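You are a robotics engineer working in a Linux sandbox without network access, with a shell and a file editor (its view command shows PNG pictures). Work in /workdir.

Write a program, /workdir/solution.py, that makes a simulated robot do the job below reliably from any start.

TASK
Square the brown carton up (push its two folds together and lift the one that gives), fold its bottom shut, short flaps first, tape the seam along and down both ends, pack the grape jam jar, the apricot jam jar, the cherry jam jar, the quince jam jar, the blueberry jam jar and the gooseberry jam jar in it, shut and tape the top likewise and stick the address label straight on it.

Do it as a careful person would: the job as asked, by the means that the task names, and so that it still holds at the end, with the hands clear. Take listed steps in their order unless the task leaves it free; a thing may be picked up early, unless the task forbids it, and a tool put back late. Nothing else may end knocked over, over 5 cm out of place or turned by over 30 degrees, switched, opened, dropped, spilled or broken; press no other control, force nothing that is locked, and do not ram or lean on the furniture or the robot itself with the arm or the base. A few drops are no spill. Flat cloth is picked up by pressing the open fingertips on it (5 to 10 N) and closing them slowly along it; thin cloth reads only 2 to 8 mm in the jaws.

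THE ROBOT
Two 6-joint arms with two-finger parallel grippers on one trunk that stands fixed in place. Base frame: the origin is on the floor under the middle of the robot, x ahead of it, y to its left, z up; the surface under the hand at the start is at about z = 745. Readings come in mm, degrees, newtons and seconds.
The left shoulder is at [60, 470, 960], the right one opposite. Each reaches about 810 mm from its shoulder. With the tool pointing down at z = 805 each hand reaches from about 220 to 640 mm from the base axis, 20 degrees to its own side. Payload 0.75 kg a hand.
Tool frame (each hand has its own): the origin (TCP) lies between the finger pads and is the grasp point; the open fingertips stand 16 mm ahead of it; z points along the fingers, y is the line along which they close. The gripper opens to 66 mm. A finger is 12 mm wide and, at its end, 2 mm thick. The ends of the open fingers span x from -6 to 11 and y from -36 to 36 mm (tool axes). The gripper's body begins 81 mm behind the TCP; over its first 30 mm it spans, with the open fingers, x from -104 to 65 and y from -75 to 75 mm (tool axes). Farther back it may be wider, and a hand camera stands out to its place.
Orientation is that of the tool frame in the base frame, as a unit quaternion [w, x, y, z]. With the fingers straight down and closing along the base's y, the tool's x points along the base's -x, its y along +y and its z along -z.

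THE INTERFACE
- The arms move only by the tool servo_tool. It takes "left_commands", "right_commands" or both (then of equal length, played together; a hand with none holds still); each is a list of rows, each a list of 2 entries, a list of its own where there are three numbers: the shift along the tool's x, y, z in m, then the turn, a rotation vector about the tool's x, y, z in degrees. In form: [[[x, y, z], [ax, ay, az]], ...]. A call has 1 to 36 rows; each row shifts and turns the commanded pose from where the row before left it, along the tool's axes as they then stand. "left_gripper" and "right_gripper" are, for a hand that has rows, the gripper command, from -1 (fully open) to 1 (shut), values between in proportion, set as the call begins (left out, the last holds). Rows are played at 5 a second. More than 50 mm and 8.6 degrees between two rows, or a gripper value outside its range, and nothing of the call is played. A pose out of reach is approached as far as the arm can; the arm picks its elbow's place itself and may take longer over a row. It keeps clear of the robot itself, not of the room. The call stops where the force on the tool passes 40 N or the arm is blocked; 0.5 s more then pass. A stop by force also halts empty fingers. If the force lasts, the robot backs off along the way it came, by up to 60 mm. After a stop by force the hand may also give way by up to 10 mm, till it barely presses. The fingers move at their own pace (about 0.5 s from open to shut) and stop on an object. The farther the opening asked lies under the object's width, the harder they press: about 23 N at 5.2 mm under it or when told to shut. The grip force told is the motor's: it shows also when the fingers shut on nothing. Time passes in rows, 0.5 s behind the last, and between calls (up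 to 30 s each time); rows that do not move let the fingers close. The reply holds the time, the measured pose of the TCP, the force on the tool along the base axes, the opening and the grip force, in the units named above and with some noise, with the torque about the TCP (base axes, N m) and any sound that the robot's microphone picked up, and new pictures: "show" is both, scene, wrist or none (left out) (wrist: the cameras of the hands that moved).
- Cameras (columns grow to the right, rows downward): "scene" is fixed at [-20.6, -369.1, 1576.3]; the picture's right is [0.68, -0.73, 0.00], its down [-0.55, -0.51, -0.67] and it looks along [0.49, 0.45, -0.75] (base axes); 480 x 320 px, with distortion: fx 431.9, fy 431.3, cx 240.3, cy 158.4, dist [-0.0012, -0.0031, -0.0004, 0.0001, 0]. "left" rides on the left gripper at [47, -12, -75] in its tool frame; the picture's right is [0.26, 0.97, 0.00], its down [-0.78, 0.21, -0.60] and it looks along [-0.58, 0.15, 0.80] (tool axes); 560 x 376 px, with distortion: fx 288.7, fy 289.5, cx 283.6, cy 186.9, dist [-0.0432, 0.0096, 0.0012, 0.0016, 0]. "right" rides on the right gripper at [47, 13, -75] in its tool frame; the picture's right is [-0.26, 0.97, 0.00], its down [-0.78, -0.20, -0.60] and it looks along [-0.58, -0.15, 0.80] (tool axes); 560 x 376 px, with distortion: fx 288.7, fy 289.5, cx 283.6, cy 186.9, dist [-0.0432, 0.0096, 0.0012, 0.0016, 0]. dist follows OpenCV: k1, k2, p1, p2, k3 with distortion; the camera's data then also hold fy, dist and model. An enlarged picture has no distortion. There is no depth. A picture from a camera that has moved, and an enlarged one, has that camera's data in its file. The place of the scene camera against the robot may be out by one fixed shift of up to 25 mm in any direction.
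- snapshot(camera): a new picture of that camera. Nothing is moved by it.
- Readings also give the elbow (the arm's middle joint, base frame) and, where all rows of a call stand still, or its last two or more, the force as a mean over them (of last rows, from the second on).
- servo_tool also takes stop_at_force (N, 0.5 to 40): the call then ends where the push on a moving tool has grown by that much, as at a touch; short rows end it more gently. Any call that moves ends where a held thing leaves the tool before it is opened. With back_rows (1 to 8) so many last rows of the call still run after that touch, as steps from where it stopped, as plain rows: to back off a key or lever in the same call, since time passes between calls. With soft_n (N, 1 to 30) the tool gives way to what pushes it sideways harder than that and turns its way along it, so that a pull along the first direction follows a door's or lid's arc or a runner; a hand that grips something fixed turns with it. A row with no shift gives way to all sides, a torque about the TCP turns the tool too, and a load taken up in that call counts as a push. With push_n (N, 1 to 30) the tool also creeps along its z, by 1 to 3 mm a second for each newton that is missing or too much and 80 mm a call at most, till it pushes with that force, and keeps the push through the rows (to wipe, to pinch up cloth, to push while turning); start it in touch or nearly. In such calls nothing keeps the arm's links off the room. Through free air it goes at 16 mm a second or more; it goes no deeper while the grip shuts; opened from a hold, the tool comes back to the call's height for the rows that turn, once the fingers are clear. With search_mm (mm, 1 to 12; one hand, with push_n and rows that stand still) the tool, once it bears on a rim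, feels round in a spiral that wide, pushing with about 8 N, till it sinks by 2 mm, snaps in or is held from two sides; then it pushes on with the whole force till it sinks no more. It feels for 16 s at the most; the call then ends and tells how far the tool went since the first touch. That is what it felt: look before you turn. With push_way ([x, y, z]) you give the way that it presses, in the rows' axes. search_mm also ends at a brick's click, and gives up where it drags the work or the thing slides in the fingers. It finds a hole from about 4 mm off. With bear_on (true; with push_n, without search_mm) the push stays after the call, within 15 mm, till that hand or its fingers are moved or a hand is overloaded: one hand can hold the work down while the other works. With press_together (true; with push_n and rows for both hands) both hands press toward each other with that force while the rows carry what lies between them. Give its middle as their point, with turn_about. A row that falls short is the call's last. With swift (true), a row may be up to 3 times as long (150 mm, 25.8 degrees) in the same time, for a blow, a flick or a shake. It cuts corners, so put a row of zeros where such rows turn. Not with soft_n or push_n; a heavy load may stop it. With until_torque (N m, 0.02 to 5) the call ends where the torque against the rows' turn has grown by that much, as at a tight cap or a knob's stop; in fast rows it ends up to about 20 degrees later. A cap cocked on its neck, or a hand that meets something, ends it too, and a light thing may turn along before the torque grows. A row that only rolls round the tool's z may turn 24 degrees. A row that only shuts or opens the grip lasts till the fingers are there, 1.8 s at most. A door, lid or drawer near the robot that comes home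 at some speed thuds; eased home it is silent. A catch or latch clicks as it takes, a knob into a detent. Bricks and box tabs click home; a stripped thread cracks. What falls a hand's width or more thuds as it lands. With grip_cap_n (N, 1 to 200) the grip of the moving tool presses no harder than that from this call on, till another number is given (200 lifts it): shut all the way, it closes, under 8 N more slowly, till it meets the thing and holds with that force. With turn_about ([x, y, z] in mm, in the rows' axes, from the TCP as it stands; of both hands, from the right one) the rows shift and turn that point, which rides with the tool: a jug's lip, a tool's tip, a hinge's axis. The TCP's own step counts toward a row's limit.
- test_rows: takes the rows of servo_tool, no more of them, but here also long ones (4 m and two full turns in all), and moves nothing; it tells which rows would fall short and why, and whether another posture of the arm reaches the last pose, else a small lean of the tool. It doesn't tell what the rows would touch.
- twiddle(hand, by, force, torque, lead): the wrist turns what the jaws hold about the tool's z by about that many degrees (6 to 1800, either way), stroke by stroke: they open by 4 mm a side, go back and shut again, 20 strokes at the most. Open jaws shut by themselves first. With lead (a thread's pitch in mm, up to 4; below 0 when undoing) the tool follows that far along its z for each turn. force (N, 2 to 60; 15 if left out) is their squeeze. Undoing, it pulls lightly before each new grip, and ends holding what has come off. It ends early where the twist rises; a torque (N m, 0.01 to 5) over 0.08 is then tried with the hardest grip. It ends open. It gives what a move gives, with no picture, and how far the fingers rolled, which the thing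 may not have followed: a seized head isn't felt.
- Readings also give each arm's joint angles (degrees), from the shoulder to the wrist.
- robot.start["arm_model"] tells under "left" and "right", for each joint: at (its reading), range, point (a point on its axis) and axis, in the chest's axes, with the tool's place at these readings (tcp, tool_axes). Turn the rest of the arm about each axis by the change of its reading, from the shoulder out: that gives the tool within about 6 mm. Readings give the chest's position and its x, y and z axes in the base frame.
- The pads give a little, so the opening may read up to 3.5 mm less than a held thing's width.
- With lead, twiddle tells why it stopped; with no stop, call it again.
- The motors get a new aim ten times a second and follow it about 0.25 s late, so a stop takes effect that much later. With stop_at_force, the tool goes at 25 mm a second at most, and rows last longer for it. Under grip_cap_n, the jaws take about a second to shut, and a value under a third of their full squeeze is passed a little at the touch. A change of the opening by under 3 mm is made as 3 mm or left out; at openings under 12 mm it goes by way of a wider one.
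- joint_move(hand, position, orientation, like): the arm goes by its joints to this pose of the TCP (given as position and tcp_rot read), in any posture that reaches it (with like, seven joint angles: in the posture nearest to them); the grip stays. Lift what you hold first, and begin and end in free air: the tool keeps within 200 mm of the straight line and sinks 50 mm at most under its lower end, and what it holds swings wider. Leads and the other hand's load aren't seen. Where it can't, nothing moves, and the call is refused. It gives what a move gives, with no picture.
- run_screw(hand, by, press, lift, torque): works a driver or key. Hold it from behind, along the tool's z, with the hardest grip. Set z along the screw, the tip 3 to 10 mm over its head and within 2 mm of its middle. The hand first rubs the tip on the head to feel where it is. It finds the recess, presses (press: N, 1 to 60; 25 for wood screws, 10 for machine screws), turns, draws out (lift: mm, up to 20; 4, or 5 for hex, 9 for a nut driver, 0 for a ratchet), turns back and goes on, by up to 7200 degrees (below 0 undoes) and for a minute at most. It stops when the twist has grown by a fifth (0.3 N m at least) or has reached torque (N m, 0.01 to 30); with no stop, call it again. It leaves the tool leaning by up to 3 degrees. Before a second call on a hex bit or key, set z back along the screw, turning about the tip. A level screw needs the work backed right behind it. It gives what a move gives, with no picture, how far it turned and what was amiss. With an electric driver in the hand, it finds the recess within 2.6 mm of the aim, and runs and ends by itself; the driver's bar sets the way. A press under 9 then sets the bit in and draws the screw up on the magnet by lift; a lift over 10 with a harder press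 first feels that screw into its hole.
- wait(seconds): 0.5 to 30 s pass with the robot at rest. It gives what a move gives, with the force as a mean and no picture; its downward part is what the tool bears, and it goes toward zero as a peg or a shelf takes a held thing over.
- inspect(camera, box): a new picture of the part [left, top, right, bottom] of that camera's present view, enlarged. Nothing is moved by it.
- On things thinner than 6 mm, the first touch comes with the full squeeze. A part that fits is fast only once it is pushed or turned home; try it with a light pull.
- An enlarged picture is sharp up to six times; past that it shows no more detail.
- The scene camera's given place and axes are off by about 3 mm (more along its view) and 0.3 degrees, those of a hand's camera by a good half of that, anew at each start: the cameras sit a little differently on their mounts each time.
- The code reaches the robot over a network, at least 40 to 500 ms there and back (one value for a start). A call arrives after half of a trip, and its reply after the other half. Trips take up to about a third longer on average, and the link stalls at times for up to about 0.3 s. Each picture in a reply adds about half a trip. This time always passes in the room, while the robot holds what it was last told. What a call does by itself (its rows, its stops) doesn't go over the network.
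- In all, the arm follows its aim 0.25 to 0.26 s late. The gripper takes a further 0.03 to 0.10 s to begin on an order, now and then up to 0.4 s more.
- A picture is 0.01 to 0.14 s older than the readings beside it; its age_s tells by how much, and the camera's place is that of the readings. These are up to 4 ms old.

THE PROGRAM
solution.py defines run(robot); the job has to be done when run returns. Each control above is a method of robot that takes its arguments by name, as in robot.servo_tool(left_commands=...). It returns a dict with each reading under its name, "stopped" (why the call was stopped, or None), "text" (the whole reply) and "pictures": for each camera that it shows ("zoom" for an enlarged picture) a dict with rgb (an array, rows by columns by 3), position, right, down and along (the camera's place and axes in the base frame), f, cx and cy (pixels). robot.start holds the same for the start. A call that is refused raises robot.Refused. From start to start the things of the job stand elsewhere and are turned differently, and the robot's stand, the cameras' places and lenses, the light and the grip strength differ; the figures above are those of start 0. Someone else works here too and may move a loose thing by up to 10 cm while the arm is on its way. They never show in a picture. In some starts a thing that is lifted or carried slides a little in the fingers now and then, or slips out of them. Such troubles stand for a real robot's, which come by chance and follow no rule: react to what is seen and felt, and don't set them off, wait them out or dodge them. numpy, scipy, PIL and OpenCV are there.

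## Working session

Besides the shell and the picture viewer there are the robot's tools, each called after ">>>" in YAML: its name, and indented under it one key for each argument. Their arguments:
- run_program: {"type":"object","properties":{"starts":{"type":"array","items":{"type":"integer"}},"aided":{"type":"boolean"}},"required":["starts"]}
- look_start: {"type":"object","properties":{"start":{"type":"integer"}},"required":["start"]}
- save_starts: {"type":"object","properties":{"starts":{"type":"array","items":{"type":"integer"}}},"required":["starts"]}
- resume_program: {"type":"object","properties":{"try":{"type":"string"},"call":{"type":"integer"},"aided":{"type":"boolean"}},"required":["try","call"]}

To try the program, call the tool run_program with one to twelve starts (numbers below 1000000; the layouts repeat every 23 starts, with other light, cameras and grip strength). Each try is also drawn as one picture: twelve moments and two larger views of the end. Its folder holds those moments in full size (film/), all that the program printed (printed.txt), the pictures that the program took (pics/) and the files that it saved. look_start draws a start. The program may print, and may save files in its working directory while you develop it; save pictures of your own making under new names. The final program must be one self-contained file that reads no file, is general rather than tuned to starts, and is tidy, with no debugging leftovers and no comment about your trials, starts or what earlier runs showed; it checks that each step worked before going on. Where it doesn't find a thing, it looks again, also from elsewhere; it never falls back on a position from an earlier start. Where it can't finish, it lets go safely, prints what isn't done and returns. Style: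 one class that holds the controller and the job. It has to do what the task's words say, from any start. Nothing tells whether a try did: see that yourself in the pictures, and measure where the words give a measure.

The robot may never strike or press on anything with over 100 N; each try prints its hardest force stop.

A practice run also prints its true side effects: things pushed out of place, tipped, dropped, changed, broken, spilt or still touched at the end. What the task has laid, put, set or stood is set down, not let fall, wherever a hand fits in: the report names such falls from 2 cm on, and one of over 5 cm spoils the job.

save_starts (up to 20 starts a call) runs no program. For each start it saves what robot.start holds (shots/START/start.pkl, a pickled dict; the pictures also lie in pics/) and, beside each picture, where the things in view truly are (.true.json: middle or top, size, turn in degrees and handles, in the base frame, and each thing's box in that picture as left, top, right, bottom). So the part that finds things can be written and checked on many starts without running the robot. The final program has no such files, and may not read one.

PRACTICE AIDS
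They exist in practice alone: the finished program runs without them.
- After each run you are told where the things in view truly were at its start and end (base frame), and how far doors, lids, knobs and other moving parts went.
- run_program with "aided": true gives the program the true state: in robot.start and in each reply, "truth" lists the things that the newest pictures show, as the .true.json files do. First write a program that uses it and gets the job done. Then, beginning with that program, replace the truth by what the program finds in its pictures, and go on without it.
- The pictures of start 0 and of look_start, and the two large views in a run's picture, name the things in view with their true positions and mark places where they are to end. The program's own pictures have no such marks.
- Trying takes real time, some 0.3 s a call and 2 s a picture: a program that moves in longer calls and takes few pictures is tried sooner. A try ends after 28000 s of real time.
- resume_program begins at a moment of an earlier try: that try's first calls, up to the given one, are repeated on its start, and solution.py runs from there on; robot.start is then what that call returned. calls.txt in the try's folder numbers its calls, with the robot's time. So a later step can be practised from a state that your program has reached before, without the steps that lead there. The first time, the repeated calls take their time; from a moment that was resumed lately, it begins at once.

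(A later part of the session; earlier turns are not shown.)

```bash
cd /workdir; cat p1_geo.py
```

```text
"""Set up a flat carton, pack six jam jars in it, tape it shut and label it."""
from contextlib import suppress
from functools import cache, partial
from heapq import heappop, heappush
from itertools import product, takewhile

import cv2
import numpy as np
from scipy.spatial.transform import Rotation

HANDS = ("left", "right")
SIDE = {"left": -1, "right": 1}
EX, EY, EZ = np.eye(3)
TABLE = 745.0

# The arm: its six joints leave out the third reading, which never moves.
LIMITS = np.array([[-175, 175], [-104, 70], [2, 178], [-175, 175], [-105, 126], [-175, 175.0]])
PEDESTAL, UPPER_ARM, FOREARM, HAND, ELBOW_BEND = 127.0, 305.94, 300.0, 199.7, 11.31
FRICTION = np.array([0.245, 0.19, 0.41, 0.09, 0.09, 0.26])
FRICTION_OF_LOAD = np.array([0, 0.37, 0, 0, 0, 0])
SOFTNESS = np.array([0.65, 0.169, 0.144, 0.58, 0.412, 0.93])
LEVERS = np.array([8, 8, 6, 3, 3.5, 0.8])
TIP = np.array([3, 0, 16.0])
NO_LOAD = 0.0, np.zeros(3), np.zeros((0, 3))

# The carton: half its inner length and width, its board, and its flaps (long, short).
LONG, SHORT, BOARD = 100.0, 70.0, 3.5
HINGE, FLAP = (48.5, 44.5), (70.0, 71.0)
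OPEN, SPRUNG, SHUT = (0, 0, 0, 0), (52, 85, 52, 85), (90, 90, 90, 90)
WORK_YAW = -36.5
CARTON_SPREAD = np.array([15, 15, 8, 0, 10, 12, 12, 12, 12, 2, 2, 2, 2])
FLAT_SPREAD = CARTON_SPREAD * (np.arange(13) < 3)

# The jars in the order of packing, and where they go in the carton.
JARS = ("grape", "apricot", "cherry", "quince", "blueberry", "gooseberry")
SLOTS = ((1, -1), (-1, -1), (1, 1), (-1, 1), (0, -1), (0, 1))
JAR_RADIUS, JAR_HEIGHT, LID_LEVEL = 25.0, 57.0, TABLE + 67

# The tape gun in its own frame: from the middle of the handle, x toward the roller and z along the roll's axis.
ROLL, ROLLER = np.array([129, 25.5, 0.0]), np.array([234.5, -34, 0.0])
GRASP = np.array([48, -7, 34.0])
GUN_LEVEL, GUN_MASS, GUN_CENTRE = TABLE + 29, 0.62, np.array([109, 28, 0.0])
# The outline of the roller's way round the carton: along the seam, above it, and the gun's tilt.
TAPE_WAY = ((135, 50, -19), (135, -40, -19), (110, -40, -19), (109, 16, -19), (-40, 12, -25), (-108, 12, -45),
            (-131, -4, -51), (-127, -14, -55), (-121, -40, -55), (-114, -42, -36), (-145, 30, -30), (0, 55, -25))

LABEL_LENGTH, LABEL_WIDTH, LABEL_LEVEL = 114.0, 76.0, TABLE + 75

# Colours, as log ratios of red to green and green to blue: the table's, and for others their angle in that plane,
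# how far it may be off and their least depth.
WOOD = np.array([0.33, 0.38])
HUES = {"grape": (-52, 40, 0.1), "apricot": (65, 18, 0.45), "cherry": (7, 28, 0.2), "quince": (86, 18, 0.3),
        "blueberry": (-116, 35, 0.15), "gooseberry": (120, 30, 0.2), "red": (7, 30, 0.2)}


# ---------------------------------------------------------------------- vectors and poses

def vec(*a):
    return np.array(a, float)


def unit(v):
    return np.asarray(v, float) / np.linalg.norm(v)


def rot(axis, degrees=1.0):
    return cv2.Rodrigues(np.asarray(axis, float) * np.radians(degrees))[0]


def rotvec(R):
    return Rotation.from_matrix(R).as_rotvec(degrees=True)


def cos(degrees):
    return np.cos(np.radians(degrees))


def sin(degrees):
    return np.sin(np.radians(degrees))


def wrap(degrees):
    return (degrees + 180) % 360 - 180


def heading(yaw):
    return vec(cos(yaw), sin(yaw), 0)


def yaw_of(way):
    return np.degrees(np.arctan2(way[1], way[0]))


def slant(toward, lean):
    """The way down, leaning by so many degrees toward a level way."""
    return toward * sin(lean) - EZ * cos(lean)


def frame(z, x=None, y=None):
    """Axes with the given z, and x or y as near as may be to the one given."""
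    z = unit(z)
    if x is None:
        x = np.cross(y, z)
    x = unit(x - z * (z @ x))
    return np.c_[x, np.cross(z, x), z]


def down(yaw=0.0, pitch=0.0, roll=0.0):
    """Tool axes with the fingers down; a negative pitch leans them toward the yaw's way."""
    return rot(EZ, yaw) @ rot(EY, pitch) @ rot(EX, roll) @ np.diag([-1.0, 1, -1])


def tips_at(point, R):
    """The pose that has the middle of the fingertips at the point."""
    return point - R @ TIP, R


def moved(pose, by):
    return pose[0] + by, pose[1]


def backed(pose, distance):
    return moved(pose, -distance * pose[1][:, 2])


def fork(point, way, lean, side, roll, width):
    """The rear finger's pad at the point, to push along a level way; the hand leans back, and aside by `side`."""
    R = rot(way, side) @ frame(slant(way, lean), x=roll * np.cross(way, EZ))
    across = R[:, 1] * np.sign(R[:, 1] @ way)
    return tips_at(point + across * width / 2 + 6 * abs(sin(side)) * EZ, R)


def claw(point, way, aside, rise, roll):
    """One open finger's pad at the point, facing along the way and upward; the hand comes in from aside."""
    face = (way * cos(12) - aside * sin(12)) * cos(22) + EZ * sin(22)
    level = unit(np.cross(EZ, face))
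    level *= np.sign(level @ aside)
    upward = np.cross(face, level)
    back = level * cos(rise) + upward * np.sign(upward[2]) * sin(rise)
    R = frame(-back * cos(5) - face * sin(5), y=roll * (face * cos(5) - back * sin(5)))
    return tips_at(point + R @ vec(-6 * np.sign(R[:, 0] @ way), 33 * roll, 0), R)


def looking(hand, target, yaw, rise, distance):
    """The pose from which the hand's camera sees the target between the open fingers."""
    way, camera = slant(heading(yaw), 90 - rise), vec(47, 12.5 * SIDE[hand], -75)
    R = frame(way, y=heading(yaw + 90)) @ frame(6 * EZ - camera, y=EY).T
    return target - distance * way - R @ camera, R


def line(start, waypoints, step=30.0, turn=6.0, about=TIP):
    """Poses along straight legs, on which the tool point `about` moves evenly."""
    (p0, R0), poses = start, []
    for p, R in waypoints:
        v, a, b = rotvec(R0.T @ R), p0 + R0 @ about, p + R @ about
        n = int(np.ceil(max(1, np.linalg.norm(p - p0) / step, np.linalg.norm(v) / turn)))
        for t in np.arange(1, n + 1) / n:
            Rt = R0 @ rot(v, t)
            poses.append((a + (b - a) * t - Rt @ about, Rt))
        p0, R0 = p, R
    return poses


def best(options, score, enough=10.0):
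    """The first option that scores enough, else the best one, with its score."""
    top = None, -9999.0
    for option in options:
        value = score(option)
        if value >= enough:
            return option, value
        if value > top[1] + 0.3:
            top = option, value
    return top


# ---------------------------------------------------------------------- the arms

def arm_at(hand, tilt=(0, 0)):
    """An arm's side, shoulder and base axes, with its pedestal tilted about x and y."""
    axes = rot((*tilt, 0))
    return SIDE[hand], vec(60, -470 * SIDE[hand], 960 - PEDESTAL) + PEDESTAL * axes[:, 2], axes


AS_READ = {hand: arm_at(hand) for hand in HANDS}


def chain(arm, q):
    """Elbow, wrist, tool axes and joint axes at these joint angles."""
    s, shoulder, base = arm
    R1 = base @ rot(EZ, s * q[0])
    R3 = R1 @ rot(EY, q[1] + q[2])
    R4 = R3 @ rot(EZ, s * q[3])
    R = R4 @ rot(EY, q[4]) @ rot(EZ, s * q[5])
    elbow = shoulder + R1 @ vec(sin(q[1] + ELBOW_BEND), 0, cos(q[1] + ELBOW_BEND)) * UPPER_ARM
    axes = np.array([s * R1[:, 2], R1[:, 1], R1[:, 1], s * R3[:, 2], R4[:, 1], s * R[:, 2]])
    return elbow, elbow + R3[:, 2] * FOREARM, R, axes


def fk(arm, q):
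    _, wrist, R, _ = chain(arm, q)
    return wrist + R[:, 2] * HAND, R


def ik(arm, pose, near=None, flip=0):
    """Joint angles for a pose: those nearest to `near`, else with the given wrist flip; None if out of reach."""
    (s, shoulder, base), (p, R) = arm, pose
    w = (p - R[:, 2] * HAND - shoulder) @ base
    d = np.linalg.norm(w)
    if not 60 < d < UPPER_ARM + FOREARM - 1:
        return None
    lift = np.degrees(np.arccos((UPPER_ARM**2 + d * d - FOREARM**2) / (2 * UPPER_ARM * d)))
    bend = np.degrees(np.arccos((UPPER_ARM**2 + FOREARM**2 - d * d) / (2 * UPPER_ARM * FOREARM)))
    q1, q2, q3 = yaw_of(w), np.degrees(np.arccos(w[2] / d)) - lift - ELBOW_BEND, 180 - bend + ELBOW_BEND
    M = (base @ rot(EZ, q1) @ rot(EY, q2 + q3)).T @ R
    q4, q5, q6 = yaw_of(M[:, 2]), np.degrees(np.arccos(np.clip(M[2, 2], -1, 1))), yaw_of((-M[2, 0], M[2, 1]))
    both = [vec(s * q1, q2, q3, s * q4, q5, s * q6),
            vec(s * q1, q2, q3, s * wrap(q4 + 180), -q5, s * wrap(q6 + 180))]
    if near is None:
        return both[flip]
    return min((near + wrap(q - near) for q in both), key=lambda q: abs(q - near).sum())


def follow(arm, poses, q):
    """Joint angles along the poses, going on from q; None if one is out of reach."""
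    angles = []
    for pose in poses:
        q = None if q is None else ik(arm, pose, q)
        if q is None:
            return None
        angles.append(q)
    return np.array(angles)


def margin(q):
    """Degrees left to the nearest joint limit."""
    return -999.0 if q is None else min((q - LIMITS[:, 0]).min(), (LIMITS[:, 1] - q).min())


def comfort(angles):
    """How far a run of joint angles keeps from the limits, a straight wrist and a straight elbow."""
    if angles is None:
        return -999.0
    return 2 * min(margin(angles) - 6, (angles[:, 4] * np.sign(angles[0, 4])).min() - 10, angles[:, 2].min() - 28)


def sag(arm, q, load, push):
    """Degrees by which each joint gives way to gravity and to the tool's push.

    The load is a mass and its place in the tool; the push is a force in the base frame and its place in the tool.
    """
    elbow, wrist, R, axes = chain(arm, q)
    shoulder, weight = arm[1], -9.81 * EZ
    forces = [((shoulder + elbow) / 2, 0.55 * weight), ((elbow + wrist) / 2, 0.78 * weight),
              (wrist + R @ vec(-9, 0, 95), 0.87 * weight), (wrist + R @ (load[1] + HAND * EZ), load[0] * weight),
              (wrist + R @ (push[3:] + HAND * EZ), -push[:3])]
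    places, forces = np.array(forces).transpose(1, 0, 2)
    pivots = zip([shoulder] * 2 + [elbow] + [wrist] * 3, (0, 0, 1, 2, 2, 2), axes)
    return SOFTNESS * [np.cross(places[k:] - pivot, forces[k:]).sum(0) @ axis for pivot, k, axis in pivots] / 1000


# ---------------------------------------------------------------------- shapes and distances

def block(low, high, place=(0, 0, 0), axes=np.eye(3)):
    """A box from corner to corner in the given frame, as its middle, axes and half sizes."""
    low, high = vec(*low), vec(*high)
    return place + axes @ (low + high) / 2, axes, abs(high - low) / 2


def skin(blocks, spacing=20.0):
    """Points all over the faces of the blocks."""
    points = []
    for middle, axes, half in blocks:
        grid = np.stack(np.meshgrid(*[np.linspace(-1, 1, 2 + int(2 * h / spacing)) for h in half]), -1).reshape(-1, 3)
        points.append(middle + (grid[abs(grid).max(1) == 1] * half) @ axes.T)
    return np.concatenate(points)


def gaps(points, blocks):
    """Each point's distance from the nearest block; negative inside one."""
    out = np.full(len(points), 99.0)
    centre, radius = (points.max(0) + points.min(0)) / 2, np.linalg.norm(np.ptp(points, axis=0)) / 2
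    for middle, axes, half in blocks:
        if (abs((centre - middle) @ axes) - half).max() < radius + 40:
            d = abs((points - middle) @ axes) - half
            out = np.minimum(out, np.sqrt((np.maximum(d, 0) ** 2).sum(1)) + np.minimum(d.max(1), 0))
    return out


# The gripper's body in the tool frame: rail, hand camera, depth camera and motor.
BODY = [block((-22, -75, -108), (22, 75, -81)), block((20, -28, -104), (65, 28, -76)),
        block((-104, -23, -147), (-40, 23, -103)), block((-42, -32, -200), (28, 32, -108))]
BODY_SKIN = skin(BODY, 24)
PLATFORM = block((-300, -700, 774), (184, 700, 845))
TABLE_TOP = block((0, -900, TABLE - 99), (999, 900, TABLE))
GUN = [block((-65, -11, -15), (70, 11, 15)), block((70, -30, -29), (180, 78, 29)),
       block((150, -47, -29), (246, 0, 29))]


def bulk(name, x):
    """Blocks round the named thing, given its place and its yaw (of a jar: the height of its lid)."""
    place, axes = vec(*x[:2], TABLE), rot(EZ, x[2])
    if name in JARS:
        return [block((-23, -23, 0), (23, 23, x[2] - TABLE), place)]
    return {"tape gun": [(place + axes @ middle + (GUN_LEVEL - TABLE) * EZ, axes, half) for middle, _, half in GUN],
            "label": [block((-33, -60, 0), (85, 60, 75), place, axes), block((-57, -38, 50), (57, 38, 75), place, axes)],
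            "board": [block((-135, -90, -30), (135, 90, 10), place, axes)],
            "leaflet": [block((0, -210, 0), (20, 210, 282), place, axes @ rot(EY, 20))]}[name]


def finger_skin(width):
    """Points on the edges of both tapered fingers, from their tips back."""
    t = np.linspace(0, 90, 10)
    x, inner, outer = np.minimum(6 + 0.33 * t, 30), 0.09 * t, np.minimum(2 + 0.42 * t, 24)
    return np.stack([np.c_[TIP[0] + a * x, b * (width / 2 + y), TIP[2] - t]
                     for a in (-1, 1) for b in (-1, 1) for y in (inner, outer)], 1).reshape(-1, 3)


def clearance(arm, q, blocks, width=66.0):
    """The distance of hand and forearm from the blocks; only the fingers may come down to the table."""
    elbow, wrist, R, _ = chain(arm, q)
    hand = wrist + (np.r_[BODY_SKIN, finger_skin(width)] + HAND * EZ) @ R.T
    return min(gaps(hand, blocks).min(), gaps(np.linspace(wrist, elbow, 9), blocks).min() - 42,
               hand[:len(BODY_SKIN), 2].min() - TABLE)


def arm_blocks(arm, q):
    elbow, wrist, R, _ = chain(arm, q)
    p = wrist + HAND * R[:, 2]
    return [(p + R @ middle, R, half) for middle, _, half in BODY] + [
        block((-20, -45, -81), (20, 45, -20), p, R),
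        block((-40, -40, -30), (40, 40, FOREARM), wrist, frame(elbow - wrist, x=EZ + 0.01))]


# ---------------------------------------------------------------------- the carton

def carton(x, y, yaw, roll=0, skew=90, upper=OPEN, lower=OPEN):
    """A carton's state. Its own z runs from the lower to the upper flaps; `skew` is 90 when it is square.

    The flaps are given by how far they are folded in, on the walls at its -y, +x, +y and -x.
    """
    return vec(x, y, yaw, roll, skew, *upper, *lower)


def carton_corners(state):
    side = vec(cos(state[4]), sin(state[4]), 0)
    return [a * LONG * EX + b * SHORT * side for a, b in ((-1, -1), (1, -1), (1, 1), (-1, 1))]


def own_plates(state):
    """The four walls and the eight flaps as blocks, in the carton's own frame."""
    corners, walls, flaps = carton_corners(state), [], [[], []]
    for k in range(4):
        a, b = corners[k], corners[(k + 1) % 4]
        half, hinge = (LONG, SHORT)[k % 2], HINGE[k % 2]
        along = (b - a) / (2 * half)
        axes = np.array([[along[0], -along[1], 0], [along[1], along[0], 0], [0, 0, 1]])
        middle = (a + b) / 2 - BOARD / 2 * axes[:, 1]
        walls.append((middle, axes, vec(half, BOARD / 2, hinge)))
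        for end, sign in enumerate((1, -1)):
            turned = axes @ rot(EX, -sign * state[5 + 4 * end + k])
            flaps[end].append((middle + sign * (hinge * EZ + FLAP[k % 2] / 2 * turned[:, 2]), turned,
                               vec(half - 2, BOARD / 2, FLAP[k % 2] / 2)))
    return walls + flaps[0] + flaps[1]


def carton_pose(state, own=None):
    """The carton's middle and axes as it rests on the table."""
    K = rot(EZ, state[2]) @ rot(EX, state[3])
    lowest = min(K[2] @ middle - abs(K[2] @ axes) @ half for middle, axes, half in own or own_plates(state))
    return vec(state[0], state[1], TABLE - lowest), K


def plates(state):
    own = own_plates(state)
    M, K = carton_pose(state, own)
    return [(M + K @ middle, K @ axes, half) for middle, axes, half in own]


def hinge_of(M, way, long):
    """The middle of the upper hinge whose flap folds along the way."""
    return M - ((SHORT if long else LONG) + BOARD / 2) * way + HINGE[not long] * EZ


def on_flap(M, way, long, angle, radius):
    """A point on the outside of that flap, folded in by the angle."""
    return hinge_of(M, way, long) + rot(np.cross(EZ, way), angle) @ (radius * EZ - BOARD / 2 * way)


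def pinching(state, flap, angle, radius, along, lean, roll):
    """The jaws on an upper flap of the upright carton, from above and leaning along the flap."""
    middle, axes, half = plates(state)[flap]
    way, edge = axes[:, 1], -axes[:, 0]
    turn = rot(edge, angle)
    return tips_at(middle + half[2] * EZ + turn @ (radius * EZ + along * edge),
                   turn @ frame(slant(edge, lean), y=roll * way))


def changed(state, place=None, yaw=None, roll=None, skew=None, upper=None):
    new = state.copy()
    for part, value in ((slice(2), place), (2, yaw), (3, roll), (4, skew), (slice(5, 9), upper)):
        if value is not None:
            new[part] = value
    return new


def is_shut(state, lower=False):
    return state[5 + 4 * lower:9 + 4 * lower].min() > 72


def plainest(state):
    """The same carton, told so that a lying open one has a skew under 90, and a flat one has no bent flaps."""
    x, y, yaw, roll, skew = state[:5]
    if roll > 45 and skew > 100 and not is_shut(state, lower=True):
        return plainest(carton(x, y, wrap(yaw + 180), roll, 180 - skew, state[[9, 12, 11, 10]], state[[5, 8, 7, 6]]))
    return carton(x, y, yaw, roll, np.clip(skew, 1.5, 15)) if skew < 15 else state


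def postures(state):
    """The ways in which the carton may have come to rest, were it let fall or knocked over."""
    x, y, yaw = state[:3]
    if not is_shut(state) and not is_shut(state, lower=True):
        return [carton(x, y, yaw, *posture) for posture in ((90, 2), (90, 40), (90, 85), (0, 40), (0, 90), (0, 140))]
    return [carton(x, y, yaw, upper=upper, lower=lower) for upper, lower in ((SHUT, OPEN), (OPEN, SHUT), (SHUT, SHUT))] + [
        carton(x, y, yaw, 90, lower=SHUT)]


def outline(*states):
    return np.concatenate([skin(plates(state), 40) for state in states])


def ground(state):
    """The point of the table under the carton's middle, and the level ways along and across the carton."""
    return vec(state[0], state[1], TABLE), heading(state[2]), heading(state[2] + 90)


def diagonal(skew):
    """The length of the diagonal between the two folds, and its angle from the long walls."""
    half = LONG * EX + SHORT * heading(skew)
    return 2 * np.linalg.norm(half), yaw_of(half)


# ---------------------------------------------------------------------- how the hands meet the carton

def squeezing(hand, turn, along, roll, state, gap=0, up=0):
    """Both open fingers against the edge of the flat that faces this way from its length."""
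    middle, out, edge = ground(changed(state, yaw=state[2] + turn))
    half = LONG + SHORT + 2 if turn % 180 == 0 else HINGE[0] + FLAP[0]
    out = out * -SIDE[hand]
    return tips_at(middle + along * edge + (half + gap + 6) * out + (up + 1) * EZ, frame(slant(-out, 8), x=roll * out))


def pinning(side, state, lean, turn, roll, across, height):
    """The shut fingers, aslant, on the ledge by which the flat's lower flap juts out on the right (side 1) or left."""
    middle, u, v = ground(state)
    v = side * v
    way = rot(EZ, side * turn) @ v
    R = frame(slant(way, lean), x=roll * np.cross(way, EZ))
    return tips_at(middle - 80 * u - (across + 1 + 6 * abs(sin(turn))) * v + (height + 1.4) * EZ, R)


def hooking(side, aside, rise, state, angle, beyond=0, radius=2 * SHORT):
    """One finger behind the flat's far fold, which has risen by the angle."""
    middle, u, v = ground(state)
    point = middle + (LONG - SHORT + beyond + radius * cos(angle)) * u + side * aside * v + radius * sin(angle) * EZ
    return claw(point, -u, side * v, rise, side)


def fold_line(state):
    """The yaw of the line through the standing tube's two folds, from right to left."""
    return (state[2] + diagonal(state[4])[1]) % 180


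def cradling(hand, state, skew, gap=0, width=26):
    """The half-open jaws round a fold of the standing tube, as it is squeezed from this state to that skew."""
    length, angle = diagonal(skew)
    out = -SIDE[hand] * heading(fold_line(state) - angle + skew / 2)
    point = vec(*state[:2], TABLE + 138) - SIDE[hand] * (length / 2 + gap) * heading(fold_line(state))
    R = frame(slant(-out, 60), x=-EZ)
    depth = (width / 2 * cos(skew / 2) - BOARD) / sin(skew / 2)
    return tips_at(point - depth * out + 6 * R[:, 0] * np.sign(R[:, 0] @ out), R)


def carrying(start, end, lift, flap, along, turn, pitch, roll):
    """Poses that take an upper long flap in the jaws, lift the carton by it and set it down in another state.

    The jaws bend the flap outward: by the pitch as they take it, and then by as much as the carton's weight does.
    """
    own, outward = own_plates(start), (flap - 1) * EY
    point = own[flap][0] + vec(along, 0, HINGE[0] + 14)

    def holding(share, bend):
        (M, K), bent = carton_pose(start + (end - start) * share, own), rot(np.cross(EZ, outward), bend)
        return tips_at(M + K @ point, K @ bent @ frame(rot(EY, turn) @ -EZ, y=roll * EY))

    taking, down_again = holding(0, pitch), moved(holding(1, 8), 3 * EZ + 10 * rot(EZ, end[2]) @ outward)
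    held = [moved(holding(share, 10), lift * EZ) for share in np.linspace(max(pitch - 10, 0) / 90, 1, 10)]
    landing = moved(down_again, 14 * EZ - 14 * rot(EZ, end[2]) @ outward)
    return [moved(taking, 75 * carton_pose(start, own)[1][:, 2]), taking, *held, landing, down_again, backed(down_again, 80)]


def folding(M, way, long, width, along, lean, side, roll, angle, radius, out=0):
    """A finger's pad on the outside of a flap."""
    point = on_flap(M, way, long, angle, radius) + along * np.cross(EZ, way) - out * way
    return fork(point, way, lean, side, roll, width)


def creeping(M, way, along, side, roll, angle, radius, out=0, lean=None):
    """The shut fingers on the outside of a long flap, with the hand far over to one end of it."""
    edge = np.cross(EZ, way)
    lean = np.interp(angle, (0, 90), (28, 10)) if lean is None else lean
    point = on_flap(M, way, True, angle, radius) + along * edge - out * way + 6 * sin(side) * EZ
    return tips_at(point, rot(edge, -lean) @ frame(slant(edge, side), y=roll * way))


def tipping(hand, roll, point, yaw, swing, gap):
    """A finger's pad on an end wall, level with the point."""
    way = -SIDE[hand] * heading(yaw)
    R = rot(heading(yaw), -swing) @ frame(slant(way, 30), x=roll * heading(yaw + 90))
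    return tips_at(point - (LONG + BOARD + gap) * way + 33 * R[:, 1] * np.sign(R[:, 1] @ way), R)


def gun_axes(u, tilt):
    """The gun's axes as it runs against the way u, roller down; a negative tilt has the roller trail."""
    x, z = slant(-u, tilt), np.cross(u, EZ)
    return np.c_[x, np.cross(z, x), z]
```

```bash
cd /workdir; cat p2_img.py p2b_fit.py; cat chk.py vt.py mont.py; grep -h "  tape " runs/122_*/log.txt | head -50
```

```text
# ---------------------------------------------------------------------- pictures

def project(view, points):
    """Pixels of base-frame points in a view; points behind the camera land far outside."""
    X = (np.asarray(points, float) - view["C"]) @ view["R"]
    z = np.maximum(X[..., 2], 1e-3)
    x, y = np.clip(X[..., 0] / z, -2, 2), np.clip(X[..., 1] / z, -2, 2)
    k1, k2, p1, p2, _ = view["dist"]
    r2 = x * x + y * y
    g = 1 + k1 * r2 + k2 * r2 * r2
    return np.stack([view["cx"] + view["f"] * (x * g + 2 * p1 * x * y + p2 * (r2 + 2 * x * x)),
                     view["cy"] + view["fy"] * (y * g + p1 * (r2 + 2 * y * y) + 2 * p2 * x * y)], -1)


def sample(image, pixels, nearest=False):
    """The image's values at an array of pixels; zero outside."""
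    u = np.asarray(pixels, np.float32)
    if not u.size:
        return np.zeros(u.shape[:-1] + image.shape[2:])
    flat = u if u.ndim == 3 else u.reshape(1, -1, 2)
    out = cv2.remap(image, flat[..., 0], flat[..., 1], cv2.INTER_NEAREST if nearest else cv2.INTER_LINEAR)
    return out.reshape(u.shape[:-1] + image.shape[2:])


def clear_of_fingers(rgb):
    """Mask of a hand's picture without the large black shapes at its lower rim."""
    level = cv2.GaussianBlur(rgb.max(2), (0, 0), 1.5)
    dark = (level < 0.27 * np.percentile(level, 85)).astype(np.uint8)
    _, parts = cv2.connectedComponents(cv2.morphologyEx(dark, cv2.MORPH_OPEN, np.ones((5, 5))))
    rim = np.r_[parts[-1], parts[110:, 0], parts[110:, -1]]
    return cv2.erode(1 - np.isin(parts, rim[rim > 0]).astype(np.uint8), np.ones((7, 7)), borderValue=0)


def camera_pose(view, errors):
    """Where a hand's camera truly is, given the errors of the joints' zeros, of its seat and of the pedestal."""
    p, R = fk(arm_at(view["hand"], errors[12:]), view["q"] + errors[:6])
    place, axes = view["in_tool"]
    return p + R @ (place + errors[6:9]), R @ rot(errors[9:12]) @ axes


def table_features(view):
    """SIFT features of the view laid flat on the table: places, rays and descriptors."""
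    cell, height = 1.25, TABLE + 5

    def laid(low, high, pitch):
        x, y = np.meshgrid(np.arange(low[0], high[0], pitch), np.arange(low[1], high[1], pitch))
        plane = np.stack([x, y, np.full(x.shape, height)], -1)
        pixels, near = project(view, plane), np.linalg.norm(plane - view["C"], axis=-1) < 2 * (view["C"][2] - TABLE)
        return plane, pixels, sample(cv2.erode(view["clear"], np.ones((7, 7))), pixels, nearest=True) * near

    plane, _, mask = laid((170, -750), (900, 750), 10)
    if mask.sum() < 50:
        return None
    plane, pixels, mask = laid(plane[mask > 0].min(0), plane[mask > 0].max(0), cell)
    flat = sample(cv2.cvtColor(view["rgb"], cv2.COLOR_RGB2GRAY), pixels)
    sift = cv2.SIFT_create(contrastThreshold=0.01, edgeThreshold=12)
    keys = {(round(k.pt[0]), round(k.pt[1])): k for k in sift.detect(flat, mask) if k.size > 3}
    for key in keys.values():
        key.angle = 0
    keys, descriptors = sift.compute(flat, list(keys.values()))
    if len(keys) < 10:
        return None
    places = plane[0, 0] + cell * np.array([(*k.pt, 0) for k in keys])
    return places, (places - view["C"]) @ view["R"], np.sqrt(descriptors / descriptors.sum(1, keepdims=True))


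def matched_rays(one, other):
    """Pairs of rays to the same marks on the table, from the features of two views."""
    distance = np.sqrt(np.maximum(2 - 2 * one[2] @ other[2].T, 0))
    distance[np.linalg.norm(one[0][:, None] - other[0], axis=2) > 95] = 2
    nearest, two = distance.argmin(1), np.partition(distance, 1, axis=1)
    mutual = distance.argmin(0)[nearest] == np.arange(len(nearest))
    i = np.flatnonzero(mutual & (two[:, 0] < np.minimum(0.85 * two[:, 1], 0.55)))
    if len(i) >= 10:
        _, inliers = cv2.findHomography(one[0][i, :2], other[0][nearest[i], :2], cv2.RANSAC, 2.5)
        if inliers is not None and inliers.sum() >= 10:
            i = i[inliers[:, 0] > 0][:80]
            return np.stack([one[1][i], other[1][nearest[i]]], 1)
    return np.zeros((0, 2, 3))


def common_marks(views):
    """For each mark that two views share: the numbers of those views, and their rays to it."""
    features = [(k, found) for k, found in enumerate(map(table_features, views)) if found]
    matches = [((a, b), matched_rays(one, other)) for a, one in features for b, other in features if b < a]
    pairs = np.array([pair for pair, rays in matches for _ in rays])
    if len(pairs) < 200:
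        raise RuntimeError("the table shows too few marks")
    return pairs, np.concatenate([rays for _, rays in matches])


# ---------------------------------------------------------------------- colours

def log_colours(rgb):
    """Log brightness, and the log ratios of red to green and of green to blue."""
    r, g, b = np.log(cv2.GaussianBlur(rgb.astype(np.float32), (0, 0), 0.7) + 6).transpose(2, 0, 1)
    return np.stack([(r + g) / 2, r - g, g - b], -1)


def table_tint(views):
    """By how much a camera's colour ratios on the table differ from those of its wood in white light."""
    x, y = np.meshgrid(np.arange(280, 600, 8), np.arange(-600, 600, 8))
    plane, seen = np.stack([x, y, np.full_like(x, TABLE)], -1), []
    for view in views:
        pixels = project(view, plane)
        seen.append(sample(log_colours(view["rgb"]), pixels)[sample(view["clear"], pixels, nearest=True) > 0, 1:])
    red, yellow = np.concatenate(seen).T
    red, excess = red[red > 0.13], (yellow - red)[red > 0.13]
    wood = excess < np.percentile(excess, 20)
    for _ in range(6):
        wood = abs(excess - np.median(excess[wood])) < 0.05
    return np.median(red[wood]) + vec(0, np.median(excess[wood])) - WOOD


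def likeness(view, colour):
    """How much each pixel looks like the named colour (0 to 1), and then its log colours; the view keeps the last."""
    if view.get("colour") != colour:
        light, red, yellow = (log_colours(view["rgb"]) - np.float32([0, *view["tint"]])).transpose(2, 0, 1)
        depth = np.hypot(red, yellow)
        if colour == "card":
            tests = (yellow - 0.92 * red - 0.1) / 0.09, (red - 0.04) / 0.05, light - 2.6
        elif colour == "white":
            tests = (0.22 - depth) / 0.1, (light - np.percentile(light, 85) + 0.45) / 0.3
        else:
            hue, width, least = HUES[colour]
            tests = 2 - 2 * abs(wrap(np.degrees(np.arctan2(yellow, red)) - hue)) / width, (depth - least) / 0.15, light - 3
        image = np.stack([np.prod(np.clip(tests, 0, 1), 0), light, red, yellow], -1).astype(np.float32)
        view.update(colour=colour, likeness=image)
    return view["likeness"]


# ---------------------------------------------------------------------- fitting sheets to pictures
# A sheet is a block whose faces look along its y. A shape makes sheets of a row of numbers: x, y, yaw and more.

def level(middle, yaw, length, width, thickness=0.1):
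    return middle, rot(EZ, yaw) @ rot(EX, 90), vec(length, thickness, width) / 2


def disc(middle, radius, thickness):
    return [level(middle, yaw, 2 * radius, 0.27 * radius, thickness) for yaw in range(0, 180, 15)]


def lid_shape(x):
    return disc(x - 5 * EZ, JAR_RADIUS - 1, 10)


def gun_shape(x):
    middle, axes = vec(*x[:2], GUN_LEVEL), rot(EZ, x[2])
    return [level(middle + 5 * axes[:, 0], x[2], 134, 22, 20), *disc(middle + axes @ ROLL + 26 * EZ, 38, 0.1)]


def label_shape(x, height=LABEL_LEVEL):
    return [level(vec(*x[:2], height), x[2], LABEL_LENGTH, LABEL_WIDTH)]


def board_shape(x):
    return [level(vec(*x[:2], TABLE + 5), x[2], 270, 180, 10)]


def leaflet_shape(x):
    return [block((-210, 0, 0), (210, 2, 282), vec(*x[:2], TABLE), rot(EZ, x[2] - 90) @ rot(EX, -20))]


LOOKS = {"tape gun": ("red", gun_shape), "label": ("white", label_shape), "board": ("card", board_shape),
         "leaflet": ("white", leaflet_shape), **{name: (name, lid_shape) for name in JARS}}


def first_hits(origin, ways, blocks):
    """For rays along unit ways: the number of the first block met (-1 for none), and how far off it is."""
    middles, axes, halves = map(np.array, zip(*blocks))
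    start = np.einsum("bj,bjk->bk", origin - middles, axes)
    step = 1 / (np.einsum("nj,bjk->nbk", ways, axes, optimize=True) + 1e-9)
    near, far = (-start * step - halves * abs(step)).max(2), (-start * step + halves * abs(step)).min(2)
    distance = np.where((near < far) & (near > 0), near, 9999)
    return np.where(distance.min(1) < 9999, distance.argmin(1), -1), distance.min(1)


@cache
def rim_of(length, width):
    """Points round a rectangle of these half sizes in the plane of x and z, and the outward ways there."""
    def spaced(half):
        return np.linspace(-half, half, 2 * max(1, round(half / 6)) + 1)[1::2]

    return np.array([(a * length, 0, t, a, 0, 0) for a in (-1, 1) for t in spaced(width)]
                    + [(t, 0, a * width, 0, 0, a) for a in (-1, 1) for t in spaced(length)])


def rims(sheets):
    """Points round the sheets: the number of each one's sheet, its place and its outward way."""
    parts = [(k, middle, axes, rim_of(half[0], half[2])) for k, (middle, axes, half) in enumerate(sheets)]
    return (np.concatenate([[k] * len(rim) for k, _, _, rim in parts]),
            np.concatenate([middle + rim[:, :3] @ axes.T for _, middle, axes, rim in parts]),
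            np.concatenate([rim[:, 3:] @ axes.T for _, _, axes, rim in parts]))


def seen_edges(origin, sheets, others=()):
    """The rim points that show as edges from a place: their numbers, places and ways across, and which are outline."""
    owner, points, outward = rims(sheets)
    _, axes, halves = map(np.array, zip(*sheets))
    normals, rays = axes[owner, :, 1], points - origin
    distance = np.linalg.norm(rays, axis=1, keepdims=True)
    across = np.cross(rays, np.cross(outward, normals))
    across *= (np.sign((across * outward).sum(1)) / np.linalg.norm(across, axis=1))[:, None]
    points = points + across * (halves[owner, 1] * abs((across * normals).sum(1)))[:, None]
    front, depth = first_hits(origin, (points - across - origin) / distance, [*sheets, *others])
    behind, beyond = first_hits(origin, (points + 3 * across - origin) / distance, sheets)
    flush = (behind >= 0) & (abs(beyond - distance[:, 0]) < 25) & (abs((axes[behind, :, 1] * normals).sum(1)) > 0.96)
    i = np.flatnonzero(((front == owner) | (depth > distance[:, 0] - 8)) & ~flush)
    return i, points[i], across[i], behind[i] < 0


def edge_offsets(view, colour, points, across, outline, reach):
    """Each point's pixel, mm per pixel across its edge, how far that way the picture has an edge, and how clear."""
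    pixels = project(view, points)
    normal = project(view, points + across) - pixels
    scale = np.linalg.norm(normal, axis=1, keepdims=True)
    normal, steps = normal / scale, np.arange(-16, 17) * np.maximum(0.7, reach * scale / 7)
    lines = pixels[:, None] + steps[..., None] * normal[:, None]
    profile = sum(sample(likeness(view, colour), lines + t * normal[:, None, ::-1] * (1, -1)) for t in range(-4, 5, 2)) / 5
    drop = 0.4 * (profile[:, :-4] - profile[:, 4:]) + 0.6 * (profile[:, 1:-3] - profile[:, 3:-1])
    contrast, steps = np.tanh(np.linalg.norm(drop[..., 1:], axis=-1) / 0.3), steps[:, 2:-2]
    strength = np.where(outline[:, None], 0.7 * drop[..., 0] + 0.3 * contrast, 0.7 * contrast).clip(0)
    weights = (strength * np.exp(-0.5 * (steps / (reach * scale + 0.7)) ** 2)) ** 6 + 1e-30
    weights *= abs(np.arange(steps.shape[1]) - weights.argmax(1)[:, None]) <= 2
    weights /= weights.sum(1, keepdims=True)
    return pixels, normal / scale, (weights * steps).sum(1) / scale[:, 0], (weights * strength).sum(1)


def fit(views, colour, shape, start, spread, others=(), reaches=(10, 7, 5, 4, 3, 2, 2)):
    """Move the shape's numbers, by about their spread at most, till its edges lie on those in the views.

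    Gives the numbers, and for each edge point in sight how well the pictures bear it out (0 to 1).
    """
    x, free, support = vec(*start), np.flatnonzero(spread), []
    for reach in reaches:
        sheets, support = shape(x), []
        moves = np.array([rims(shape(x + 0.1 * np.eye(len(x))[k]))[1] for k in free]) / 0.1 - rims(sheets)[1] / 0.1
        stiffness = vec(*spread)[free] ** -2
        H, pull = np.diag(stiffness), (start - x)[free] * stiffness
        for view in views:
            found = seen_edges(view["C"], sheets, [*others, *view["arm"]])
            clear = sample(view["clear"], project(view, found[1]), nearest=True) > 0
            if clear.any():
                i, points, across, outline = (part[clear] for part in found)
                pixels, normal, offset, strength = edge_offsets(view, colour, points, across, outline, reach)
                J = ((project(view, points + moves[:, i]) - pixels) * normal).sum(2)
                weight = 0.3 * strength**2 / (reach**2 / 2 + offset**2)
                H, pull = H + J * weight @ J.T, pull + J @ (weight * offset)
                foreign = sample(likeness(view, colour), project(view, points - 5 * across))[:, 0] < 0.15
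                support += list(np.where(foreign & outline & (colour == "card"), -0.3,
                                         np.minimum(strength / 0.45, 1) * np.exp(-(offset / 3.5) ** 2)))
        x[free] += np.linalg.solve(H, pull)
    return x, np.array(support)


def merit(support):
    """How much speaks for a fit, less what speaks against it."""
    return (support - 0.35).sum()


def likeliest(fits, lead=0):
    """The fit with the most merit, given the first one's lead."""
    return fits[np.argmax([merit(support) + lead * (k == 0) for k, (_, support) in enumerate(fits)])]


def borne_out(support):
    return support.sum() / (len(support) + 3)


def search(views, colour, shape, guess, span, turns, taken, pitch=8):
    """The three likeliest starts for a fit, from a sweep of the shape's outline over turns and places not taken."""
    grid = np.mgrid[-span:span + 1:pitch, -span:span + 1:pitch, :1].reshape(3, -1).T
    for place in taken:
        grid = grid[np.linalg.norm(grid[:, :2] + guess[:2] - place[:2], axis=1) > 40]
    images = [np.where(view["clear"], likeness(view, colour)[..., 0] + 1, -99).astype(np.float32) for view in views]
    found = []
    for turn in turns:
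        x, total = guess + turn * np.eye(len(guess))[2], -1e-6 * (grid**2).sum(1)
        sheets = shape(x)
        for view, image in zip(views, images):
            _, points, across, outline = seen_edges(view["C"], sheets)
            inside, outside = (sample(image, project(view, grid[:, None] + (points + side * pitch * across)[outline]), True)
                               for side in (-0.7, 0.7))
            total += np.where(np.minimum(inside, outside) > 0, inside - outside, 0).sum(1)
        x[:2] += grid[total.argmax(), :2]
        found.append((total.max(), x))
    return [x for _, x in sorted(found, key=lambda pair: -pair[0])[:3]]


def locate(views, colour, shape, guess, spread, span, turns=(0,), others=(), lead=None, taken=()):
    """The best fit of the shape within the span and the turns of the guess, which itself counts if it has a lead."""
    starts = [guess] * bool(lead) + search(views, colour, shape, guess, span, turns, taken)
    return likeliest([fit(views, colour, shape, start, spread, others) for start in starts], lead or 0)


def carton_spread(state):
    """How far each of the carton's numbers may be off; the flaps of a flat or shut one stay as they are."""
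    return CARTON_SPREAD * ((np.arange(13) < 5) | (state[4] > 15 and not is_shut(state)))


def fit_carton(views, guesses, others, span=110, turns=(0, -8, 8, -16, 16)):
    """The carton's state that suits the views best, near one of the guesses or with another skew and other flaps."""
    def from_(start):
        return fit(views, "card", plates, start, carton_spread(start), others)

    def scan(k, values):
        one = np.arange(13) == k
        trials = [fit(views, "card", plates, np.where(one, value, found[0]), one * 12, others, (7, 4, 2)) for value in values]
        return likeliest([found, from_(likeliest(trials)[0])], 5)

    found = likeliest([locate(views, "card", plates, guess, carton_spread(guess), span, turns, others, 3)
                       for guess in guesses], 12)
    found = scan(4, range(5, 140, 15))
    if carton_spread(found[0])[5]:
        for k in range(5, 9):
            found = scan(k, range(-30, 106, 15))
    for jolt in np.random.default_rng(0).normal(0, 0.35, (8, 13)) * CARTON_SPREAD * (np.arange(13) < 5):
        found = likeliest([found, from_(found[0] + jolt)], 2)
    return from_(plainest(found[0]))


def slots_in(views, flat):
    """How much darker than the card beside them the places are where the flat's upper side should have its slots."""
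    middle, u, v = ground(flat)
    across, along = np.arange(-11, 12) + SHORT - LONG, np.arange(58, 110, 4)
    depths = []
    for view, side in product(views, (-1, 1)):
        pixels = project(view, middle + 2 * BOARD * EZ + across[:, None, None] * u + side * along[:, None] * v)
        if sample(view["clear"], pixels, nearest=True).all():
            light = sample(likeness(view, "card"), pixels)[..., 1].mean(1)
            depths.append((np.minimum(light[:-8], light[8:]) - light[4:-4]).max())
    return np.mean(depths or 0)


def seat_of(x):
    """The point of the gun at the TCP and the tool's axes, in the gun's frame, from that point's x and z and the pitch."""
    return vec(x[0], 0, x[1]), down(0, -x[2])


def fit_seat(view):
    """How the gun sits in the jaws: roughly by the red patch that its handle makes, then by the handle's edges.

    The handle is so near the camera that it is fitted at five times its size.
    """
    def patch(x):
        point, R = seat_of(x)
        points = 5 * (edges - point) @ R
        rays = (points - near["C"]) @ near["R"]
        hull = cv2.convexHull(project(near, points[abs(rays[:, :2]).max(1) < 1.9 * rays[:, 2]]).astype(np.int32))
        return redness[cv2.fillConvexPoly(np.zeros(redness.shape, np.uint8), hull, 1) > 0].sum()

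    def handle(x):
        point, R = seat_of(x)
        return [(5 * (middle - point) @ R, R.T @ axes, 5 * half)
                for middle, axes, half in (level(vec(20, 0, 17), 0, 98, 13), block((-29, 10.9, -13), (67, 11, 12)))]

    (p, R), colours = view["tool"], likeness(view, "red")
    near = {**view, "C": 5 * (view["C"] - p) @ R, "R": R.T @ view["R"], "arm": []}
    edges = np.array([(x, a * y, b * z) for x, a, b, (y, z) in product(range(-65, 70, 2), (-1, 1), (-1, 1), ((11, 12), (6, 17)))])
    light, red = colours[..., 1], colours[..., 2] - colours[..., 3]
    redness = np.where(red > np.maximum(0.25, 14 * np.exp(-light)), 1, -np.clip(light - 3, 0, 0.6))
    starts = [max((vec(47, z, pitch) for pitch in np.arange(-25, 66, 1.5)), key=patch) for z in range(-11, 26, 2)]
    return likeliest([fit([near], "red", handle, start, (3, 2, 2), reaches=(10, 7, 5, 3, 2))
                      for start in sorted(starts, key=patch, reverse=True)[:4]], 1)
import sys,pickle; from solution import *
def load(run,k=0):
    D=pickle.load(open(f'runs/{run}/data.pkl','rb'))
    for d in D:
        for v in d['views']: v['rgb']=cv2.imdecode(v['rgb'],1); v['clear']=clear_of_fingers(v['rgb'])
    return D
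if __name__=='__main__':
  D=load(sys.argv[1]); V=D[0]['views']; E=D[1]['errors']
  F=[(k,f) for k,f in enumerate(map(table_features,V)) if f]
  P=[]
  for a,one in F:
    for b,other in F:
      if b<a:
        for r in matched_rays(one,other):
            (C1,R1),(C2,R2)=[camera_pose(V[k],E[V[k]['hand']]) for k in (a,b)]
            w1,w2=unit(R1@r[0]),unit(R2@r[1]); t=np.linalg.lstsq(np.c_[w1,-w2],C2-C1,rcond=None)[0]
            if w1@w2<.95: P.append((C1+t[0]*w1+C2+t[1]*w2)/2)
  P=np.array(P); print(len(P))
  for y in range(-700,700,100):
    print(y,[('%d:%.1f'%(len(q),np.median(q[:,2])-745) if len(q)>3 else '-') for x in range(200,700,100) for q in [P[(abs(P[:,0]-x-50)<50)&(abs(P[:,1]-y-50)<50)]]])
"""vision test helpers"""
from chk import *; from mont import mont
import time
def prep(run):
    D=load(run); V=D[0]['views']; E=D[1]['errors']
    for v in V: v['C'],v['R']=camera_pose(v,E[v['hand']])
    tint={h:table_tint([v for v in V if v['hand']==h]) for h in HANDS}
    for d in D:
        for v in d['views']: v['tint']=tint[v['hand']]; v['arm']=arm_blocks(*v['arms'][HANDS[v['hand']=='left']][:2])
    return D
def others(d):
    A=d['views'][0]['arms']; return [PLATFORM][:0]+[b for n,bl in d['things'].items() if n!='leaflet' for b in bl]+[b for h in HANDS for b in arm_blocks(*A[h][:2])[:4]+arm_blocks(*A[h][:2])[5:]]
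def drawn(v,sheets,oth=(),base=None,sc=1):
    im=(v['rgb'][...,::-1] if base is None else base).copy(); im=cv2.resize(im,None,fx=sc,fy=sc,interpolation=cv2.INTER_CUBIC)
    i,e,a,o=seen_edges(v['C'],sheets,list(oth))
    for p,k in zip(project(v,e),o): cv2.circle(im,tuple(int(round((c+.5)*sc-.5)) for c in p),1,(255,0,0) if k else (0,255,0),-1)
    return im[::-1,::-1].copy()
def surv(k):
    V=pickle.load(open(f'surv/{k}.pkl','rb'))[0]; T=pickle.load(open(f'truth/{k}.pkl','rb'))
    tint={h:table_tint([v for v in V if v['hand']==h]) for h in HANDS}
    for v in V: v['tint']=tint[v['hand']]; v['arm']=[]
    return V,T
import cv2,numpy as np,sys,os,glob
def mont(files,cols=3,scale=1.0,out='v/m.png',rot=False):
    ims=[]
    for f in files:
        im=cv2.imread(f) if isinstance(f,str) else f
        if rot: im=np.ascontiguousarray(im[::-1,::-1])
        if scale!=1: im=cv2.resize(im,None,fx=scale,fy=scale,interpolation=cv2.INTER_CUBIC if scale>1 else cv2.INTER_AREA)
        if isinstance(f,str): cv2.putText(im,os.path.basename(f)[:-4],(3,16),0,0.55,(255,255,0),2)
        ims.append(im)
    H=max(i.shape[0] for i in ims);W=max(i.shape[1] for i in ims)
    rows=(len(ims)+cols-1)//cols
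    M=np.zeros((rows*H,cols*W,3),np.uint8)
    for k,im in enumerate(ims): M[k//cols*H:k//cols*H+im.shape[0],k%cols*W:k%cols*W+im.shape[1]]=im
    cv2.imwrite(out,M)
if __name__=='__main__':
    mont(sys.argv[4:],int(sys.argv[2]),float(sys.argv[3]),sys.argv[1])
  tape 1.0 [np.float64(1.0), np.float64(1.0)]
  tape 1.0 [np.float64(0.6), np.float64(1.0)]
  tape 1.0 [np.float64(0.6), np.float64(1.0)]
  tape 1.0 [np.float64(0.6), np.float64(1.0)]
  tape 1.0 [np.float64(1.0), np.float64(1.0)]
  tape 1.0 [np.float64(0.0), np.float64(1.0)]
  tape 1.0 [np.float64(1.0), np.float64(1.0)]
  tape 1.0 [np.float64(1.0), np.float64(0.6)]
  tape 1.0 [np.float64(1.0), np.float64(1.0)]
  tape 1.0 [np.float64(0.6), np.float64(0.6)]
  tape 1.0 [np.float64(0.6), np.float64(1.0)]
  tape 1.0 [np.float64(1.0), np.float64(1.0)]
  tape 1.0 [np.float64(1.0), np.float64(1.0)]
  tape 1.0 [np.float64(0.0), np.float64(0.0)]
  tape 1.0 [np.float64(0.0), np.float64(0.6)]
  tape 1.0 [np.float64(0.0), np.float64(0.6)]
  tape 1.0 [np.float64(1.0), np.float64(1.0)]
  tape 1.0 [np.float64(1.0), np.float64(1.0)]
  tape 1.0 [np.float64(1.0), np.float64(1.0)]
  tape 1.0 [np.float64(1.0), np.float64(1.0)]
  tape 1.0 [np.float64(1.0), np.float64(1.0)]
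  tape 1.0 [np.float64(1.0), np.float64(1.0)]
  tape 1.0 [np.float64(1.0), np.float64(1.0)]
  tape 1.0 [np.float64(1.0), np.float64(1.0)]
  tape 1.0 [np.float64(1.0), np.float64(1.0)]
  tape 1.0 [np.float64(0.0), np.float64(1.0)]
  tape 1.0 [np.float64(0.0), np.float64(1.0)]
  tape 1.0 [np.float64(1.0), np.float64(1.0)]
  tape 1.0 [np.float64(1.0), np.float64(1.0)]
  tape 1.0 [np.float64(0.2), np.float64(1.0)]
  tape 1.0 [np.float64(0.0), np.float64(1.0)]
  tape 1.0 [np.float64(0.0), np.float64(1.0)]
  tape 1.0 [np.float64(1.0), np.float64(1.0)]
  tape 1.0 [np.float64(1.0), np.float64(1.0)]
```

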